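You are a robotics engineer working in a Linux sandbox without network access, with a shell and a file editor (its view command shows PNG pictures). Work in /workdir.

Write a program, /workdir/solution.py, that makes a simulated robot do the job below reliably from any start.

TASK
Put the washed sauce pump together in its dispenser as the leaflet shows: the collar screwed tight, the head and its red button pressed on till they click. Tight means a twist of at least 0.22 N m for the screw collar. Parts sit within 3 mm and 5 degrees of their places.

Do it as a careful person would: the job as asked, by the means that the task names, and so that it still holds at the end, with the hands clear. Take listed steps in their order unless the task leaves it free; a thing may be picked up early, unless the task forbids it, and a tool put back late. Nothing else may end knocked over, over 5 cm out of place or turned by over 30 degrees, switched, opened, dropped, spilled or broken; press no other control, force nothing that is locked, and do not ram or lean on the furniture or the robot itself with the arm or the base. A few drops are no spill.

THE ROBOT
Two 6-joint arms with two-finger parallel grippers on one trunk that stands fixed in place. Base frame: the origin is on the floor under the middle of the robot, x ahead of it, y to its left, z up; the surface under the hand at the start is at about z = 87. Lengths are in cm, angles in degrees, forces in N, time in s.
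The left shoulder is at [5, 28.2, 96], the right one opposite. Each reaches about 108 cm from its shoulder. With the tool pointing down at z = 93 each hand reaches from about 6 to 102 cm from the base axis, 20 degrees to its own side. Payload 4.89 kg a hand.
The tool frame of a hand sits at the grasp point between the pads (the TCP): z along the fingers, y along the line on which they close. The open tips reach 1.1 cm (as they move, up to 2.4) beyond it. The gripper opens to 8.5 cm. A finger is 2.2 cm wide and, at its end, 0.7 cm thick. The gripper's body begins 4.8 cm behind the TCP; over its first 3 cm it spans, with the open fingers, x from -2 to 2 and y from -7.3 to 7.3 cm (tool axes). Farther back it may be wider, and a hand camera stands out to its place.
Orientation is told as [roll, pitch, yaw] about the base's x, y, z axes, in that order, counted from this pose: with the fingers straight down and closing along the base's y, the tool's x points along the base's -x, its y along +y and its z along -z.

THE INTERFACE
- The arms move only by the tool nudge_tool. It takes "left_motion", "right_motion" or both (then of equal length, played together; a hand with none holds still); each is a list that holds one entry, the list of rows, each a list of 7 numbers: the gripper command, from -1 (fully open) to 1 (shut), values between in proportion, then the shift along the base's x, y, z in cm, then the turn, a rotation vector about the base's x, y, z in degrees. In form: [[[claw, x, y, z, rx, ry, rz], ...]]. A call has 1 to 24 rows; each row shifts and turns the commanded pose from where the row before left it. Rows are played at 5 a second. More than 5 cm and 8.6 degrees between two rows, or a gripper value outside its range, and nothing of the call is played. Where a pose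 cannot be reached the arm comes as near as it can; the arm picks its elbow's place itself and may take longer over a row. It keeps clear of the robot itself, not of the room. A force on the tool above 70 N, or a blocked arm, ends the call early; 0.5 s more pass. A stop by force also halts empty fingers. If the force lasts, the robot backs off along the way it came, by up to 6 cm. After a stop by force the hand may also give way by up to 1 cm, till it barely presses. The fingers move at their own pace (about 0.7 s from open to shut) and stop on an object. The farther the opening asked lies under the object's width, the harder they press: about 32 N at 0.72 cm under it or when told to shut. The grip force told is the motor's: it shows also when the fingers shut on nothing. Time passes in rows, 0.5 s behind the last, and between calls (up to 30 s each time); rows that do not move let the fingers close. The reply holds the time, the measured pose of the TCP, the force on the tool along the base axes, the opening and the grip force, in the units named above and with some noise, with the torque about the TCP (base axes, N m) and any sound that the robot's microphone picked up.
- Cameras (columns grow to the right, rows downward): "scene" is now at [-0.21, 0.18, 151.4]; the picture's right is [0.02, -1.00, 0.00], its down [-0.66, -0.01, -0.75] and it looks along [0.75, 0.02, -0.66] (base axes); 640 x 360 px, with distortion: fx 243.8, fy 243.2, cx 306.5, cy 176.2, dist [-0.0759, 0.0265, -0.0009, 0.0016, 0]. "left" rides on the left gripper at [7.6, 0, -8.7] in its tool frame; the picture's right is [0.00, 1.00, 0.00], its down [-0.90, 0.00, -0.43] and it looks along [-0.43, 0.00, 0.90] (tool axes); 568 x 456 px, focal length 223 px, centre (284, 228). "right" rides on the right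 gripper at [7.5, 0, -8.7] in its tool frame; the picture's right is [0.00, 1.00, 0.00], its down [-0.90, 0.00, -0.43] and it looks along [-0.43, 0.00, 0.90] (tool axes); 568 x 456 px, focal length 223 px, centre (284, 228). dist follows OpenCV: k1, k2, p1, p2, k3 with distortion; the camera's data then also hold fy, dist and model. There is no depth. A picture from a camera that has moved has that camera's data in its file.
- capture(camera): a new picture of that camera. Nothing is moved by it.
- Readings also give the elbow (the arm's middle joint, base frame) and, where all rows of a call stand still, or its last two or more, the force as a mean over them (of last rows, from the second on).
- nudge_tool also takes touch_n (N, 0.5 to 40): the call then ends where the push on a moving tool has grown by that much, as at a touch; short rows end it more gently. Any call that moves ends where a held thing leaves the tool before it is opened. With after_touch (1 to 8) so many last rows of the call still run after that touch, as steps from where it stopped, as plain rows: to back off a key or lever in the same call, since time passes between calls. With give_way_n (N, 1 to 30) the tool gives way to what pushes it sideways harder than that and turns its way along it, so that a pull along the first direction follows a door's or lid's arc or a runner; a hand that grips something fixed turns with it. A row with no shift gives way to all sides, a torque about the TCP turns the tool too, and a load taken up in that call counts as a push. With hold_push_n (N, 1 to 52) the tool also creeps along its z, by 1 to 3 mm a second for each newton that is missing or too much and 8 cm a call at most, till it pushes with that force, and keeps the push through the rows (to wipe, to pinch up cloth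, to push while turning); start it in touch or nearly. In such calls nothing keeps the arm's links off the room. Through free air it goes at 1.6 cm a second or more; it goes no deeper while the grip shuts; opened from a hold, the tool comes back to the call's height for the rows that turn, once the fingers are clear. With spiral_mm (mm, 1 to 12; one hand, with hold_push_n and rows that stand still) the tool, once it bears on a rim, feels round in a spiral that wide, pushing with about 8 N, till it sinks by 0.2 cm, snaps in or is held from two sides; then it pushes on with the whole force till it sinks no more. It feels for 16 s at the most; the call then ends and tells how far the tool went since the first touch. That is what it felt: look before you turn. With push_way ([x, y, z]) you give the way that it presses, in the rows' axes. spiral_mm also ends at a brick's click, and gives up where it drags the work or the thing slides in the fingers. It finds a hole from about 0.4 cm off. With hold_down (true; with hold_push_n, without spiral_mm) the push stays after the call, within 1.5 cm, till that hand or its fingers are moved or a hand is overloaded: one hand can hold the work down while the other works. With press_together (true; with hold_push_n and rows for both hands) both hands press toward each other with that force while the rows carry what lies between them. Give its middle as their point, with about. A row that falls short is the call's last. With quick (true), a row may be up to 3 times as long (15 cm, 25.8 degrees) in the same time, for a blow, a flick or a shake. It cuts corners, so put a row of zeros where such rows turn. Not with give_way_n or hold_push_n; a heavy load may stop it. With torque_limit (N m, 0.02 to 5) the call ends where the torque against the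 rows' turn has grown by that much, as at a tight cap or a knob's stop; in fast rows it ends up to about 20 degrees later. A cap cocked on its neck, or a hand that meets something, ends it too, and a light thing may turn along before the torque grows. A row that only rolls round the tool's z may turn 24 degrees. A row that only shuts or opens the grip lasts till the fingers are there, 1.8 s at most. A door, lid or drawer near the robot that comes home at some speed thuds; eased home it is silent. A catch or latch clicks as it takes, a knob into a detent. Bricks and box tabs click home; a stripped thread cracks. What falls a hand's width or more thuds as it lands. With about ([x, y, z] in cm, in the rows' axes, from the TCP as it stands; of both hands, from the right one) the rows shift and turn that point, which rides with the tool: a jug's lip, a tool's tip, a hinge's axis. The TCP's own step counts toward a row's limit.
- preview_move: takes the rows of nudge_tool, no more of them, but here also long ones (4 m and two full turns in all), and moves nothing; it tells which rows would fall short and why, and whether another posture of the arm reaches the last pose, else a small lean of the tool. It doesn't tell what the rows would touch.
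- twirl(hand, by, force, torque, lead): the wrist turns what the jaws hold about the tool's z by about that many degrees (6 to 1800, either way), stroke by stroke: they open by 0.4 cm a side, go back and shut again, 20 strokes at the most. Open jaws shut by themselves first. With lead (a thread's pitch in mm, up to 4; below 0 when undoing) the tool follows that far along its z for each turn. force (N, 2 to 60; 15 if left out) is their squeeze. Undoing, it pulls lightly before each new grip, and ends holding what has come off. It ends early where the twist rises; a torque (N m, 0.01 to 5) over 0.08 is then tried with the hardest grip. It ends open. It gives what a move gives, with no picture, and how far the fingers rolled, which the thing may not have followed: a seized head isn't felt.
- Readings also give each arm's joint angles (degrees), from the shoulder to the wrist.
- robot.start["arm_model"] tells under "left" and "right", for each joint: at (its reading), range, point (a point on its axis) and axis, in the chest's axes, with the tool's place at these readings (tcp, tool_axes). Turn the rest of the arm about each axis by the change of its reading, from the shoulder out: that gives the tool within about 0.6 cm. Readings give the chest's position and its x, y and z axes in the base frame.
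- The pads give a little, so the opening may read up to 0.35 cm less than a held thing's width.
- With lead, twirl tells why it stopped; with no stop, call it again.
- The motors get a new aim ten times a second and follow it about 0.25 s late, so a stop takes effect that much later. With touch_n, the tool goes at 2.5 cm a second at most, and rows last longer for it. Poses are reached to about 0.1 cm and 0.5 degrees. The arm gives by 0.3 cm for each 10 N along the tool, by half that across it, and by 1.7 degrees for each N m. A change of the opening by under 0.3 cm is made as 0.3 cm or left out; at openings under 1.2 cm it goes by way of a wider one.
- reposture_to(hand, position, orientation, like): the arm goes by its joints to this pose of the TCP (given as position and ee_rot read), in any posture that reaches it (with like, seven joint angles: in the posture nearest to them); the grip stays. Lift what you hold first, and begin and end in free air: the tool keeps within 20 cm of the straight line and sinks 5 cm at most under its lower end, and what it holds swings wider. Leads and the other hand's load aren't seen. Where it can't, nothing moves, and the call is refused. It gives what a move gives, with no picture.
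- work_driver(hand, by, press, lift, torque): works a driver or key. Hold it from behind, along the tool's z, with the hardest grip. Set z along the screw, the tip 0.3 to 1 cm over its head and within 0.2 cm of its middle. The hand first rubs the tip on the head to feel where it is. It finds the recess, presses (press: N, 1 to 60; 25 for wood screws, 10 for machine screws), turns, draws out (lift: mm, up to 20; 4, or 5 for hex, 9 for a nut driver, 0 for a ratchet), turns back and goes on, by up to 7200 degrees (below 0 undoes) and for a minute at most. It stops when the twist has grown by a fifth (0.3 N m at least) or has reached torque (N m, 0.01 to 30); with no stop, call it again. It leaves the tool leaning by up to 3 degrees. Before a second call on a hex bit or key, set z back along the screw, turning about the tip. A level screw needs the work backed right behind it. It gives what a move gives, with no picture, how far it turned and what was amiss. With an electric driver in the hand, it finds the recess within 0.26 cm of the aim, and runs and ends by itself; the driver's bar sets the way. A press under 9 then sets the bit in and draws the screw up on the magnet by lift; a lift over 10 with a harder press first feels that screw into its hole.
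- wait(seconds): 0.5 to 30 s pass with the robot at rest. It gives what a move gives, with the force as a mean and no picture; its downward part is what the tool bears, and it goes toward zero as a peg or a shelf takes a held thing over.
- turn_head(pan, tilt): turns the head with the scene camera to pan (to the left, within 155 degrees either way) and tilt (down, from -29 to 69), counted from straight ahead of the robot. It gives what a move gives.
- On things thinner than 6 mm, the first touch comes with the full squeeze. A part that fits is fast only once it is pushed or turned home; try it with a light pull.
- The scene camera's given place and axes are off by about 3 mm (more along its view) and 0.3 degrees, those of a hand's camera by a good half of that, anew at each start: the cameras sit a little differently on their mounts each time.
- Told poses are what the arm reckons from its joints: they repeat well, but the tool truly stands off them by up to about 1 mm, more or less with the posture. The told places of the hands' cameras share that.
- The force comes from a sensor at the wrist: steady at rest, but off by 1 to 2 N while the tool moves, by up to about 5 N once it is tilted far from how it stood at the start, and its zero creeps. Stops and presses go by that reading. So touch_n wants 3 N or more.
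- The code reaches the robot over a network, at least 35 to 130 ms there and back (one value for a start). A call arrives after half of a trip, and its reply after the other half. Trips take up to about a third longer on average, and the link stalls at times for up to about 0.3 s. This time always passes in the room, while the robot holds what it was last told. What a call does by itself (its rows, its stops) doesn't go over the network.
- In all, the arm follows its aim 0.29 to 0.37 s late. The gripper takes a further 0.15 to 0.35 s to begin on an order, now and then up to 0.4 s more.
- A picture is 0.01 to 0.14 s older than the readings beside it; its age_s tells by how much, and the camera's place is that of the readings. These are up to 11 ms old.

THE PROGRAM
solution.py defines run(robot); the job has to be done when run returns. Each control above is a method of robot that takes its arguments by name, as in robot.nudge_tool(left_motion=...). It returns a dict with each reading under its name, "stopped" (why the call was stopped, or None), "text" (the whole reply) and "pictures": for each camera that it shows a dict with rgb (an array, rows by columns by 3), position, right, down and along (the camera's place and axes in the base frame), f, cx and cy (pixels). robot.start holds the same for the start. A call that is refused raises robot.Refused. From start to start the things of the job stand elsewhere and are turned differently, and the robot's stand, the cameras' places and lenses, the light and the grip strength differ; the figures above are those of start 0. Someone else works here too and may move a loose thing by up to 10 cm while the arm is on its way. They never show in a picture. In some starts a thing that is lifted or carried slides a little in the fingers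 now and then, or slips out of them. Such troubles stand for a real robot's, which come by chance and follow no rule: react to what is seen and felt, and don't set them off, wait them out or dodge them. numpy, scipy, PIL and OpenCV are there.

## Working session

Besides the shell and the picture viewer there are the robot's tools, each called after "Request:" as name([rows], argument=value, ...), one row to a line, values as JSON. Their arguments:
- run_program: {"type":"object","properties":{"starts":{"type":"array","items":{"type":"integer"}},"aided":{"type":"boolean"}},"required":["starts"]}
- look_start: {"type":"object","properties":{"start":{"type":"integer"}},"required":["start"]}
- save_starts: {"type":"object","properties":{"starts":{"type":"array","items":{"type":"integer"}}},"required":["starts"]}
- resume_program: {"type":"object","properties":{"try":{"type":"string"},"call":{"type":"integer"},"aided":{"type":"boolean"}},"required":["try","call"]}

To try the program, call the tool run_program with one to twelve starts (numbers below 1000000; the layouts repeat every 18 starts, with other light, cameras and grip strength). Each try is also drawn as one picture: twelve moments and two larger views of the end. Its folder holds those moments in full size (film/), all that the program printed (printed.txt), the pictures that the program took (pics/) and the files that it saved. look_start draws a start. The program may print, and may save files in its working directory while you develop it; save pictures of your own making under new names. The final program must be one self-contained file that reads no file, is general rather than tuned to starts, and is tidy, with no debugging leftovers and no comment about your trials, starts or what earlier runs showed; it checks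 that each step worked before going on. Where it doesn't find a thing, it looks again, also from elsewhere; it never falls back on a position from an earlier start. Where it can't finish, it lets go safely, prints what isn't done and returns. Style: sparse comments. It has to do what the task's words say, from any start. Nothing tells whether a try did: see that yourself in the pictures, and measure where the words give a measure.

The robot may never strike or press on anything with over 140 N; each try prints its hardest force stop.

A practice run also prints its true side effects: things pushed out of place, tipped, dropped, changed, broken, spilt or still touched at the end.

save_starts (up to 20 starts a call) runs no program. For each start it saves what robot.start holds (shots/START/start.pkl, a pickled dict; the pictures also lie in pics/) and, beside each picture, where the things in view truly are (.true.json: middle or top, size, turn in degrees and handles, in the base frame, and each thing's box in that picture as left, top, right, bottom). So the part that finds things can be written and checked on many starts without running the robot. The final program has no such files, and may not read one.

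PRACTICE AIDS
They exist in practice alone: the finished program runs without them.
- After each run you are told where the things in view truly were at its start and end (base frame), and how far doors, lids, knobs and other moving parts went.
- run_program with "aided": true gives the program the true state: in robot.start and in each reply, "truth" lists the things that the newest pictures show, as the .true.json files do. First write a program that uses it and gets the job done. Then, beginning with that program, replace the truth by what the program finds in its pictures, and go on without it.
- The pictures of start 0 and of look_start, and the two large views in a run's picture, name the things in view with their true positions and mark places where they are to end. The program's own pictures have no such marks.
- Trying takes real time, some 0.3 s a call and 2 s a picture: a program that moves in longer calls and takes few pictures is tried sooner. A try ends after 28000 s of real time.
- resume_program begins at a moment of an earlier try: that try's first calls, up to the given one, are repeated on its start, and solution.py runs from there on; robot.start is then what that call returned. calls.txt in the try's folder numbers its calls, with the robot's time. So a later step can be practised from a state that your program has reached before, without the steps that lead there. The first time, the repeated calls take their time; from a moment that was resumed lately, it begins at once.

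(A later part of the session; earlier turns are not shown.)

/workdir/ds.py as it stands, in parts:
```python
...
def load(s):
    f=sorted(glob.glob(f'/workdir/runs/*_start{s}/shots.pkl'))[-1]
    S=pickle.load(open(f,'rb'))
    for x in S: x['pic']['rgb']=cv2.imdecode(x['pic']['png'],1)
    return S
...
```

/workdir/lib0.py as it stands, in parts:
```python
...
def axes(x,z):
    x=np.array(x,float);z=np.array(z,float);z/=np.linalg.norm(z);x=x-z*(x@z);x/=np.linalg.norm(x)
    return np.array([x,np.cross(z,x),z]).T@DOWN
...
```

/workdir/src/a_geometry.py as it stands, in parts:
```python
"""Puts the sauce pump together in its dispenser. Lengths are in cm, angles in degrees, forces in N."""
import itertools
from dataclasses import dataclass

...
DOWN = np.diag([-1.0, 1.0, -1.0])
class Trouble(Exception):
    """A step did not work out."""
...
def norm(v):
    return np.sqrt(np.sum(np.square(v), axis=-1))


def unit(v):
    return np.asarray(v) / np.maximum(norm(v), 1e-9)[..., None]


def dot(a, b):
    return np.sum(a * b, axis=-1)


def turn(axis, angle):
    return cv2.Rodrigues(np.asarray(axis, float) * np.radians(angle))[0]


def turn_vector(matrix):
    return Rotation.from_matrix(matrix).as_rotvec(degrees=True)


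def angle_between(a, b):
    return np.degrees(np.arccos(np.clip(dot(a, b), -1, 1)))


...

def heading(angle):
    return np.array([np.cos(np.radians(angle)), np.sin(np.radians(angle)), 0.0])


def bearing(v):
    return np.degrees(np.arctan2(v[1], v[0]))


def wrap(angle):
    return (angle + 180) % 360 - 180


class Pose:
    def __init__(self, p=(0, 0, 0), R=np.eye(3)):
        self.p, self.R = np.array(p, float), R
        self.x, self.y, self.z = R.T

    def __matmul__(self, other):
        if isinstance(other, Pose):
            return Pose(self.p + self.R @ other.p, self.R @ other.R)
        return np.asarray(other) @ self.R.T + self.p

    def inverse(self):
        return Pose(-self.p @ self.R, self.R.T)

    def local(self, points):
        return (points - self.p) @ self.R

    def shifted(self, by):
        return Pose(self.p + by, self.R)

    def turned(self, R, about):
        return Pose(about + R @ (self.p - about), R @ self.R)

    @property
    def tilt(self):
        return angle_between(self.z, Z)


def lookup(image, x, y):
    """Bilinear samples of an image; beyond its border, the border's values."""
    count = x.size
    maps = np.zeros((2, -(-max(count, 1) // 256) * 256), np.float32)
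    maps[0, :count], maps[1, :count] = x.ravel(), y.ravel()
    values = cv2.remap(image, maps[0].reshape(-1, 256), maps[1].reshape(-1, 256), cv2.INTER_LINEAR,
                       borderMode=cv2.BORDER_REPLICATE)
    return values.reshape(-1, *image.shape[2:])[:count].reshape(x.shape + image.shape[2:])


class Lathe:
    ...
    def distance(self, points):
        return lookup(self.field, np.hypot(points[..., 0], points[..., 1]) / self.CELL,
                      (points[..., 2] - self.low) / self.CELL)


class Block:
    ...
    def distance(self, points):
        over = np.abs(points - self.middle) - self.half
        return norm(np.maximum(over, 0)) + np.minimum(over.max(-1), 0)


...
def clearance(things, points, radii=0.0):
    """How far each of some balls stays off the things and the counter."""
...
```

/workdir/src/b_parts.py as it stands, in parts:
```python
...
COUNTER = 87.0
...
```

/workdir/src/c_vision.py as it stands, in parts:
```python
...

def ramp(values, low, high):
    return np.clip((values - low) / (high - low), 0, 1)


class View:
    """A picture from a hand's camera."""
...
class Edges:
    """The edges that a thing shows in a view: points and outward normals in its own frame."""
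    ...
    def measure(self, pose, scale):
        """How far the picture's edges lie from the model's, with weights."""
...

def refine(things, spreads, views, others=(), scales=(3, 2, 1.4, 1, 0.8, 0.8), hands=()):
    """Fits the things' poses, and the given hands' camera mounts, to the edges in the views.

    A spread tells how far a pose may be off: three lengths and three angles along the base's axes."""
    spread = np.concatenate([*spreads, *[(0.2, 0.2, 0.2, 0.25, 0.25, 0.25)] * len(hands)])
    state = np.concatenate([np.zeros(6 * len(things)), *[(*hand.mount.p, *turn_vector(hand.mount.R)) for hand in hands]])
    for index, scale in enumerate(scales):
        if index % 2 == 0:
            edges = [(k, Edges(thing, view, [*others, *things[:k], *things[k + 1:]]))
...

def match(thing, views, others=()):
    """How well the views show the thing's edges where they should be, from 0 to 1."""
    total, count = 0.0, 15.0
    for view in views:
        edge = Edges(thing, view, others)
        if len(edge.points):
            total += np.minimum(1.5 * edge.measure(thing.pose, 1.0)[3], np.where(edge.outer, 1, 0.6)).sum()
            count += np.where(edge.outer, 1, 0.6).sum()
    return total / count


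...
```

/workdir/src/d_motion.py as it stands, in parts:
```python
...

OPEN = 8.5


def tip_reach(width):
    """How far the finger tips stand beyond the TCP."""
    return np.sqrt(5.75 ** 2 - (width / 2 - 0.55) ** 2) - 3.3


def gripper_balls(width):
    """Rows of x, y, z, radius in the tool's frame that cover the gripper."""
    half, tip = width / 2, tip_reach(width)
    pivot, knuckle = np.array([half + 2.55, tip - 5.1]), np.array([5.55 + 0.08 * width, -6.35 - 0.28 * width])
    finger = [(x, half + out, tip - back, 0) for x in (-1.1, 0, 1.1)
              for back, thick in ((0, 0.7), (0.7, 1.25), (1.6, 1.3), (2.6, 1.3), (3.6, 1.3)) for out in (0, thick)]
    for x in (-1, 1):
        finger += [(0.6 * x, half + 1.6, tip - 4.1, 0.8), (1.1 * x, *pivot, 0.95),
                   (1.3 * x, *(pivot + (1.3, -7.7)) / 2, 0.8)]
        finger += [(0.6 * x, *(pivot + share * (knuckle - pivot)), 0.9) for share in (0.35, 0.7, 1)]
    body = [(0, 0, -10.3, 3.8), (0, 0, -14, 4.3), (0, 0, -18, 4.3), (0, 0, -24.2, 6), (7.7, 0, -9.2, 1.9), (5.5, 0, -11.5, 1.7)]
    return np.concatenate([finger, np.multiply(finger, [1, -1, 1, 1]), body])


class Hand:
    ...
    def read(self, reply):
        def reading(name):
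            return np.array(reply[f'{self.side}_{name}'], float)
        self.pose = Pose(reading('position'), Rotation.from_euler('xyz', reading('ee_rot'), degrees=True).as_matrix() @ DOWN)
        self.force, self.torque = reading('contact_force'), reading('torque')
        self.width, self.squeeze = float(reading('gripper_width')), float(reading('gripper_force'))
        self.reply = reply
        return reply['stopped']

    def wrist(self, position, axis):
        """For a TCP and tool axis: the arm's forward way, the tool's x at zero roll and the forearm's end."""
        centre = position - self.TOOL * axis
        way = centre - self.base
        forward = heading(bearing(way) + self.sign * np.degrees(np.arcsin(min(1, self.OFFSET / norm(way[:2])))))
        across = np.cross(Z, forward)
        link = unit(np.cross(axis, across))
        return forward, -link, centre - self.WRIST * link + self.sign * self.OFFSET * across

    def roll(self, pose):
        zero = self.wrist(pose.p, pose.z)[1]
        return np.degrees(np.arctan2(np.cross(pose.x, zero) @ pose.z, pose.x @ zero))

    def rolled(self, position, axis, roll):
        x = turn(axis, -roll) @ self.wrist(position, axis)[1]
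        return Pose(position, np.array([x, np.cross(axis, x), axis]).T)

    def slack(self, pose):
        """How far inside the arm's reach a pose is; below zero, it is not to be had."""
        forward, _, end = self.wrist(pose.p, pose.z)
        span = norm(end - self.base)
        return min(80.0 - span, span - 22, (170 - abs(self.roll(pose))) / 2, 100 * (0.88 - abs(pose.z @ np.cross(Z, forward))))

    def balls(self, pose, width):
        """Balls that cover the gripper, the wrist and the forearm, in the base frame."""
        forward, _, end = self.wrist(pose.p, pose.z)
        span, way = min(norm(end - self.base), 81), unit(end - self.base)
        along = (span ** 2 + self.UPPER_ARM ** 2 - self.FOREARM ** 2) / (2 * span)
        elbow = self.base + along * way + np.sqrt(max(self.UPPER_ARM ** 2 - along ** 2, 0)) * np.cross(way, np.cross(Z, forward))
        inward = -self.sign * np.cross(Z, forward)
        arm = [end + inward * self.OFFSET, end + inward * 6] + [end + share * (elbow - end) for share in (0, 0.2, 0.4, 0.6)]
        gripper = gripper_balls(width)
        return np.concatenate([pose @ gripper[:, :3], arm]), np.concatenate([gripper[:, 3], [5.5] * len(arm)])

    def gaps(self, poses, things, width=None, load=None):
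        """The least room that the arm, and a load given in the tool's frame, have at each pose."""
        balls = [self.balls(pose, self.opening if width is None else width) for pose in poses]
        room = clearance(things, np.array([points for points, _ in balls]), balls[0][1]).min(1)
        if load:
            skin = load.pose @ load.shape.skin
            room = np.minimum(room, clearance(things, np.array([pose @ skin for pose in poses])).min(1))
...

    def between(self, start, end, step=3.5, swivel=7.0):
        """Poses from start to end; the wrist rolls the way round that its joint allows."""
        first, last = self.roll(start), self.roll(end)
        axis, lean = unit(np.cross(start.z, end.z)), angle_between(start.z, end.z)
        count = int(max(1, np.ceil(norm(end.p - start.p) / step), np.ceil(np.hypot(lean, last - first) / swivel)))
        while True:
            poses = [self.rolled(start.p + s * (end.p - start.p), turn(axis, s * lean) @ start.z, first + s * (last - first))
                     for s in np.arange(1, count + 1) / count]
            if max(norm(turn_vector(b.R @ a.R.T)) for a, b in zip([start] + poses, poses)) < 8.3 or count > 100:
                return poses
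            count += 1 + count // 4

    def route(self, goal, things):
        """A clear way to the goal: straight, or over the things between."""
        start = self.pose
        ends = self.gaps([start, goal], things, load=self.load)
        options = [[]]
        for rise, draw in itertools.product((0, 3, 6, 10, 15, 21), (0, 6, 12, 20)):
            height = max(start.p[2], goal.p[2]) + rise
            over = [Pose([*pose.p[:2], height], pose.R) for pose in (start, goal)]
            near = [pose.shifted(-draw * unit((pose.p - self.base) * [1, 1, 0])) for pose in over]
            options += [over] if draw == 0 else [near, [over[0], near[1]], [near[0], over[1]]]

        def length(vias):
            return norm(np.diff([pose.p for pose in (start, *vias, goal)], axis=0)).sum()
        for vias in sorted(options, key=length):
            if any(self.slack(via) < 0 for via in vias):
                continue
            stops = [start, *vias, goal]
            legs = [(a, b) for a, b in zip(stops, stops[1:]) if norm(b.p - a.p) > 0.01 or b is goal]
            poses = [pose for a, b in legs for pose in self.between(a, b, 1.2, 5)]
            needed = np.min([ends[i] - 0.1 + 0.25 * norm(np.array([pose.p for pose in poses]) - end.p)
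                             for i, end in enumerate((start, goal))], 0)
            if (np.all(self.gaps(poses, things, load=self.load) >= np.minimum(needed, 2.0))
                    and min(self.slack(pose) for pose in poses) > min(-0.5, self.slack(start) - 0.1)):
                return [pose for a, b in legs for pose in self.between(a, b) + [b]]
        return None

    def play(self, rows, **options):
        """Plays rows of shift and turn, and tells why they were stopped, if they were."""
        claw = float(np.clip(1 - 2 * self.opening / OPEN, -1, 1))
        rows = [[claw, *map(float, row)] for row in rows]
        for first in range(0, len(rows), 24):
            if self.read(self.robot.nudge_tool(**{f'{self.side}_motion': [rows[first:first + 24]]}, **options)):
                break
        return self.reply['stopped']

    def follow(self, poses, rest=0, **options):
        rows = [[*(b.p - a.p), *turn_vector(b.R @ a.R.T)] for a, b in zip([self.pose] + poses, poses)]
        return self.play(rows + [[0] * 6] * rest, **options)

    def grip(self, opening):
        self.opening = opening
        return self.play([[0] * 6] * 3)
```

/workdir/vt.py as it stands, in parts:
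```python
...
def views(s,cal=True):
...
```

View /workdir/v/a.png

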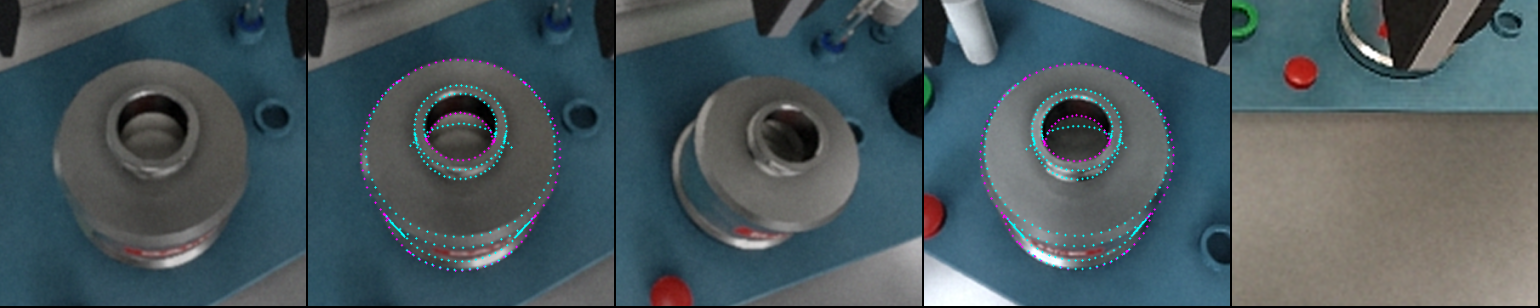

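```bash
cd /workdir && python3 - <<'E'
a=open('src/a_geometry.py').read()
i=a.index('def heading'); j=a.index('def lookup')
a=a[:i]+'''def heading(angle):
    angle = np.radians(angle)
    return np.stack([np.cos(angle), np.sin(angle), 0 * angle], -1)


def bearing(v):
    return np.degrees(np.arctan2(v[..., 1], v[..., 0]))


def wrap(angle):
    return (angle + 180) % 360 - 180


def ramp(values, low, high):
    return np.clip((values - low) / (high - low), 0, 1)


class Pose:
    """A place and a turn, or a row of them."""

    def __init__(self, p=(0, 0, 0), R=np.eye(3)):
        rows = np.broadcast_shapes(np.shape(p)[:-1], np.shape(R)[:-2])
        self.p, self.R = np.broadcast_to(np.array(p, float), (*rows, 3)), np.broadcast_to(R, (*rows, 3, 3))
        self.x, self.y, self.z = self.R[..., 0], self.R[..., 1], self.R[..., 2]

    @staticmethod
    def row(poses):
        return Pose([pose.p for pose in poses], np.array([pose.R for pose in poses]))

    def __getitem__(self, index):
        return Pose(self.p[index], self.R[index])

    def __matmul__(self, other):
        if isinstance(other, Pose):
            return Pose(self.p + (self.R @ other.p[..., None])[..., 0], self.R @ other.R)
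        return np.asarray(other) @ self.R.swapaxes(-1, -2) + (self.p if self.p.ndim == 1 else self.p[:, None])

    def inverse(self):
        return Pose(-self.p @ self.R, self.R.T)

    def local(self, points):
        return (points - self.p) @ self.R

    def shifted(self, by):
        return Pose(self.p + by, self.R)

    def backed(self, by):
        return self.shifted(-by * self.z)

    def turned(self, R, about):
        return Pose(about + R @ (self.p - about), R @ self.R)

    @property
    def tilt(self):
        return angle_between(self.z, Z)


'''+a[j:]
a=a.replace("import itertools\n","import functools\nimport itertools\n")
open('src/a_geometry.py','w').write(a)

c=open('src/c_vision.py').read()
c=c.replace('''def ramp(values, low, high):
    return np.clip((values - low) / (high - low), 0, 1)


''','')
i=c.index('def refine'); j=c.index('def match')
c=c[:i]+'''def refine(things, spreads, views, others=(), scales=(3, 2, 1.4, 1, 0.8, 0.8), hands=(), axes=np.eye(3)):
    """Fits the things' poses, and the given hands' camera mounts, to the edges in the views.

    A spread tells how far a pose may be off: three lengths and three angles, along the axes."""
    spread = np.concatenate([*spreads, *[(0.2, 0.2, 0.2, 0.25, 0.25, 0.25)] * len(hands)])
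    state = np.concatenate([np.zeros(6 * len(things)), *[(*hand.mount.p, *turn_vector(hand.mount.R)) for hand in hands]])

    def slopes_of(points, gains, centre, frame):
        return np.hstack([gains @ frame, np.radians(np.cross(points - centre, gains) @ frame)])
    for index, scale in enumerate(scales):
        if index % 2 == 0:
            edges = [(k, Edges(thing, view, [*others, *things[:k], *things[k + 1:]]))
                     for k, thing in enumerate(things) for view in views]
        system, pull = np.diag(spread ** -2.0), -state / spread ** 2
        for k, edge in edges:
            if len(edge.points) < 5:
                continue
            points, gains, misses, weights = edge.measure(things[k].pose, scale)
            slopes = np.zeros((len(points), len(state)))
            slopes[:, 6 * k:6 * k + 6] = slopes_of(points, gains, things[k].middle, axes)
            if edge.view.hand in hands:
                camera, column = edge.view.camera, 6 * (len(things) + hands.index(edge.view.hand))
                slopes[:, column:column + 6] = -slopes_of(points, gains, camera.p, camera.R)
            weighted = slopes.T * weights * 4
            # Blur may swell or shrink a whole outline a little, which must not be taken for distance.
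            swell = weighted @ edge.outer / (4 * weights @ edge.outer + 0.3 ** -2)
            weighted -= np.outer(swell, 4 * weights * edge.outer)
            system += weighted @ slopes
            pull += weighted @ misses
        change = np.linalg.solve(system, pull)
        state += change
        for thing, step in zip(things, change.reshape(-1, 6)):
            thing.pose = thing.pose.turned(turn(axes @ step[3:], 1), thing.middle).shifted(axes @ step[:3])
        for hand, total in zip(hands, state.reshape(-1, 6)[len(things):]):
            hand.mount = Pose(total[:3], turn(total[3:], 1))


'''+c[j:]
open('src/c_vision.py','w').write(c)

d=open('src/d_motion.py').read()
d=d.replace("(0, 0, -24.2, 6)","(0, 0, -24.2, 6.3)")
d=d.replace('''def gripper_balls(width):''','''@functools.cache
def gripper_balls(width):''')
i=d.index('    def wrist('); j=d.index('    def between(')
d=d[:i]+'''    def wrist(self, position, axis):
        """For a TCP and tool axis: the arm's sideways axis, the tool's x at zero roll and the forearm's end."""
        centre = position - self.TOOL * axis
        way = centre - self.base
        across = heading(90 + bearing(way) + self.sign * np.degrees(np.arcsin(np.minimum(1, self.OFFSET / norm(way[..., :2])))))
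        link = unit(np.cross(axis, across))
        return across, -link, centre - self.WRIST * link + self.sign * self.OFFSET * across

    def roll(self, pose):
        zero = self.wrist(pose.p, pose.z)[1]
        return np.degrees(np.arctan2(dot(np.cross(pose.x, zero), pose.z), dot(pose.x, zero)))

    def rolled(self, position, axis, roll):
        x = turn(axis, -roll) @ self.wrist(position, axis)[1]
        return Pose(position, np.array([x, np.cross(axis, x), axis]).T)

    def slack(self, pose):
        """How far inside the arm's reach a pose is; below zero, it is not to be had."""
        across, _, end = self.wrist(pose.p, pose.z)
        span = norm(end - self.base)
        return np.min([80.0 - span, span - 22, (170 - abs(self.roll(pose))) / 2, 100 * (0.88 - abs(dot(pose.z, across)))], 0)

    def room(self, poses, things, width):
        """How far the fingers, and the rest of the gripper and the arm, stay off the things at a row of poses."""
        across, _, end = self.wrist(poses.p, poses.z)
        span, way = np.minimum(norm(end - self.base), 81)[:, None], unit(end - self.base)
        along = (span ** 2 + self.UPPER_ARM ** 2 - self.FOREARM ** 2) / (2 * span)
        elbow = self.base + along * way + np.sqrt(np.maximum(self.UPPER_ARM ** 2 - along ** 2, 0)) * np.cross(way, across)
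        arm = ([end - self.sign * across * out for out in (6, self.OFFSET)]
               + [end + share * (elbow - end) for share in (0, 0.2, 0.4, 0.6)])
        balls = gripper_balls(round(width, 2))
        radii = np.concatenate([balls[:, 3], [5.5] * len(arm)])
        gaps = clearance(things, np.concatenate([poses @ balls[:, :3], np.stack(arm, 1)], 1), radii)
        return gaps[:, radii == 0].min(1), gaps[:, radii > 0].min(1)

    def gaps(self, poses, things):
        """The least room that the arm and its load have at a row of poses."""
        room = np.minimum(*self.room(poses, things, self.opening))
        if self.load:
            room = np.minimum(room, clearance(things, poses @ (self.load.pose @ self.load.shape.skin)).min(1))
        return room

'''+d[j:]
i=d.index('    def route('); j=d.index('    def play(')
d=d[:i]+'''    def route(self, goal, things):
        """A clear way to the goal: straight if it is near, else over all that may stand on the counter."""
        start = self.pose
        ends = Pose.row([start, goal])
        lowest = (ends @ (self.load.pose @ self.load.shape.skin) if self.load else ends @ [2.4 * Z])[..., 2].min(1)
        floors = ends.p[:, 2] + np.maximum(0, CRUISE - lowest)
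        options = [[]] if norm((goal.p - start.p)[:2]) < 7 or lowest.min() >= CRUISE else []
        for rise, draw in itertools.product((0, 3, 6, 10, 15, 21), (0, 6, 12, 20)):
            over = [Pose([*pose.p[:2], floors.max() + rise], pose.R) for pose in (start, goal)]
            near = [pose.shifted(-draw * unit((pose.p - self.base) * [1, 1, 0])) for pose in over]
            options += [near, [over[0], near[1]], [near[0], over[1]]] if draw else [over]
            if not rise:
                options.append([Pose([*pose.p[:2], floor], pose.R) for pose, floor in zip(near, floors)])
        options.sort(key=lambda vias: norm(np.diff(Pose.row([start, *vias, goal]).p, axis=0)).sum())
        needed = self.gaps(ends, things) - 0.1
        for margin, vias in itertools.product((2.0, 0.8), options):
            stops = [start, *vias, goal]
            if self.slack(Pose.row(stops[1:])).min() < -0.5:
                continue
            legs = [(a, b) for a, b in zip(stops, stops[1:]) if norm(b.p - a.p) > 0.01 or b is goal]
            poses = Pose.row([pose for a, b in legs for pose in self.between(a, b, 1.2, 5)])
            wanted = (needed + 0.12 * margin * norm(poses.p[:, None] - ends.p)).min(1)
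            if (self.slack(poses).min() > min(-0.5, self.slack(start) - 0.1)
                    and np.all(self.gaps(poses, things) >= np.minimum(wanted, margin))):
                return [pose for a, b in legs for pose in self.between(a, b) + [b]]
        raise Trouble('there is no clear way for the arm')

'''+d[j:]
d=d.replace("OPEN = 8.5\n","OPEN = 8.5\nCRUISE = COUNTER + 12.5\n")
i=d.index('    def play(')
d=d[:i]+'''    def play(self, rows, **options):
        """Plays rows of shift and turn, and tells why they were stopped, if they were."""
        claw = float(np.clip(1 - 2 * self.opening / OPEN, -1, 1))
        rows = [[claw, *map(float, row)] for row in rows]
        for first in range(0, len(rows), 24):
            self.read(self.robot.nudge_tool(**{f'{self.side}_motion': [rows[first:first + 24]]}, **options))
            if self.reply['stopped']:
                break
        return self.reply['stopped']

    def follow(self, poses, rest=0, **options):
        rows = [[*(b.p - a.p), *turn_vector(b.R @ a.R.T)] for a, b in zip([self.pose] + poses, poses)]
        return self.play(rows + [STILL] * rest, **options)

    def slide(self, goal, speed=5.0, **options):
        """Goes straight to a pose, at a speed in cm a second."""
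        return self.follow(self.between(self.pose, goal, speed / 5, 4.0), **options)

    def grip(self, opening):
        self.opening = float(np.clip(opening, 0, OPEN))
        return self.play([STILL] * 3)
'''
d=d.replace("CRUISE = COUNTER + 12.5\n","CRUISE = COUNTER + 12.5\nSTILL = (0,) * 6\n")
d=d.replace("        self.reply = reply\n        return reply['stopped']\n","        self.reply = reply\n")
open('src/d_motion.py','w').write(d)
E
cat > src/f_plan.py <<'E'


# ---------------------------------------------------------------- choosing a grasp

@dataclass(frozen=True)
class Grip:
    """A stretch of a part's axis where the jaws may take it, how deep they should, and how far off the axis."""
    low: float
    high: float
    width: float
    depth: float
    squeeze: float = 0.8
    offset: float = 0.0


GRIPS = {'gasket': [Grip(0.4, 0.8, 1.25, 0.33, squeeze=0.4, offset=1.575)],
         'barrel': [Grip(8.8, 9.8, 3.3, 0.85), Grip(6.2, 8.2, 2.8, 1.2)],
         'ball': [Grip(0.8, 0.8, 1.6, 0.5, squeeze=0.45)],
         'spring': [Grip(3.1, 4.5, 2.1, 1.3, squeeze=0.5)],
         'plunger': [Grip(7.0, 9.2, 1.2, 2.0)],
         'bush': [Grip(0.8, 1.8, 3.2, 0.85)],
         'collar': [Grip(2.0, 4.5, 5.5, 1.7)],
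         'ring': [Grip(0.0, 1.2, 2.5, 0.9)],
         'head': [Grip(0.0, 2.42, 3.4, 1.8, squeeze=3.4)],
         'button': [Grip(0.0, 1.1, 3.0, 0.8, squeeze=3.0)]}
SPINS = Pose(R=np.array([turn(Z, angle) for angle in range(0, 360, 15)]))
STANDOFF, RELEASE = 4.5, 0.9


@dataclass
class Plan:
    cost: float
    hand: Hand
    grip: Grip
    opening: float
    hold: Pose  # the tool in the part's frame
    goal: Pose  # where the part is let go
    final: bool


@functools.cache
def holds(name):
    """Ways to hold a part, as cost, grip and the tool's pose in the part's frame, cheapest first."""
    found = []
    for grip, lean in itertools.product(GRIPS[name], range(-170, 190, 10)):
        R = turn(Y, lean) @ DOWN
        line = np.linspace(grip.low, grip.high, 15)[:, None] * Z
        anchor = line[7] + (line[-1] - line[7]) * np.cos(np.radians(lean))
        for depth, shift in itertools.product({0.33, (0.33 + grip.depth) / 2, grip.depth}, (0, 0.45, -0.45, 0.8, -0.8)):
            tip = Pose(anchor + R @ [shift, grip.offset, depth], R)
            x, _, z = tip.local(line).T
            firm = min(np.minimum(-z, 2 * (1.1 - np.abs(x))).max(), grip.depth)
            if firm > 0.3 and not (shift and grip.offset):
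                found.append((1.5 * (1 - firm / grip.depth) + 0.5 * abs(shift) + abs(lean) / 1000, grip, tip.backed(tip_reach(grip.width))))
    return sorted(found, key=lambda hold: hold[0])


def strain(hand, tools, widths, things, aside, limit):
    """What it costs to bring a hand to each of a row of poses from some way aside; endless if it cannot be done."""
    lean, slack = 180 - tools.tilt, np.minimum(hand.slack(tools), hand.slack(tools.shifted(aside)))
    cost = lean / 30 + 0.5 * ramp(slack, 4, 0) + np.abs(hand.roll(tools)) / 600
    cost[(lean > 62) | (slack < 0.3)] = np.inf
    for width, shift, least, good in ((widths[0], 0, 0.07, 0.07), (widths[1], 0, 0.07, 0.07), (widths[1], 0.5 * Z, 0.07, 0.55),
                                      (widths[1], aside / 2, 0.2, 0.6), (widths[1], aside, 0.3, 0.6)):
        live = np.flatnonzero(cost < limit)
        if len(live):
            fingers, body = hand.room(tools.shifted(shift)[live], things, width)
            cost[live] += np.where((fingers < least) | (body < 0.4), np.inf, 2.5 * np.maximum(good - fingers, 0) + 0.2 * ramp(body, 2, 0.4))
    return np.where(cost < limit, cost, np.inf)


def fingers_clear(grip, holds_, part, opening):
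    """Whether the gripper, at a row of poses in the part's frame, touches the part with its pads alone."""
    def gaps(width):
        balls = gripper_balls(round(width, 2))
        return (part.distance(holds_ @ balls[:, :3]) - balls[:, 3]).min(1)
    return (gaps(grip.width) > -0.12) & (gaps(opening) > 0.15)


def plan_grasp(hand, name, part, things, destination, limit):
    """The best way for a hand to take a part so that it can bring it to a destination, or None.

    The destination gives, for a hand, a grip, a hold and a cost limit, the cost and the pose to let the part go at."""
    best, shape = None, part.shape
    level = part.pose.R.T @ np.cross(Z, part.pose.z)
    spins = SPINS @ Pose(R=turn(Z, bearing(level) - 90 if name != 'head' and part.pose.tilt > 1 else 0))
    for cost, grip, hold in holds(name):
        if cost >= limit:
            break
        spun = spins @ hold
        tools = part.pose @ spun
        if (180 - tools.tilt).min() / 30 + cost >= limit:
            continue
        if name != 'head':
            end, goal = destination(hand, grip, hold, limit - cost)
        for gap, tight in ((0.4, 0),) if grip.offset else ((1.0, 0), (0.6, 0.25), (0.35, 0.7)):
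            spent, opening = cost + tight + (0 if name == 'head' else end), grip.width + 2 * gap
            if spent >= limit:
                break
            costs = spent + strain(hand, tools, (grip.width, opening), things, -STANDOFF * tools.z, limit - spent)
            costs[~fingers_clear(grip, spun, shape, opening)] = np.inf
            for index in np.argsort(costs):
                total = costs[index]
                if total >= limit:
                    break
                if name == 'head':
                    end, goal = destination(hand, grip, spun[index], limit - total)
                    total += end
                if total < limit:
                    turned = goal if name == 'head' else goal @ spins[index].inverse()
                    best, limit = Plan(total, hand, grip, opening, spun[index], turned, False), total - 0.03
    return best
E
```

```text
(no output)
```

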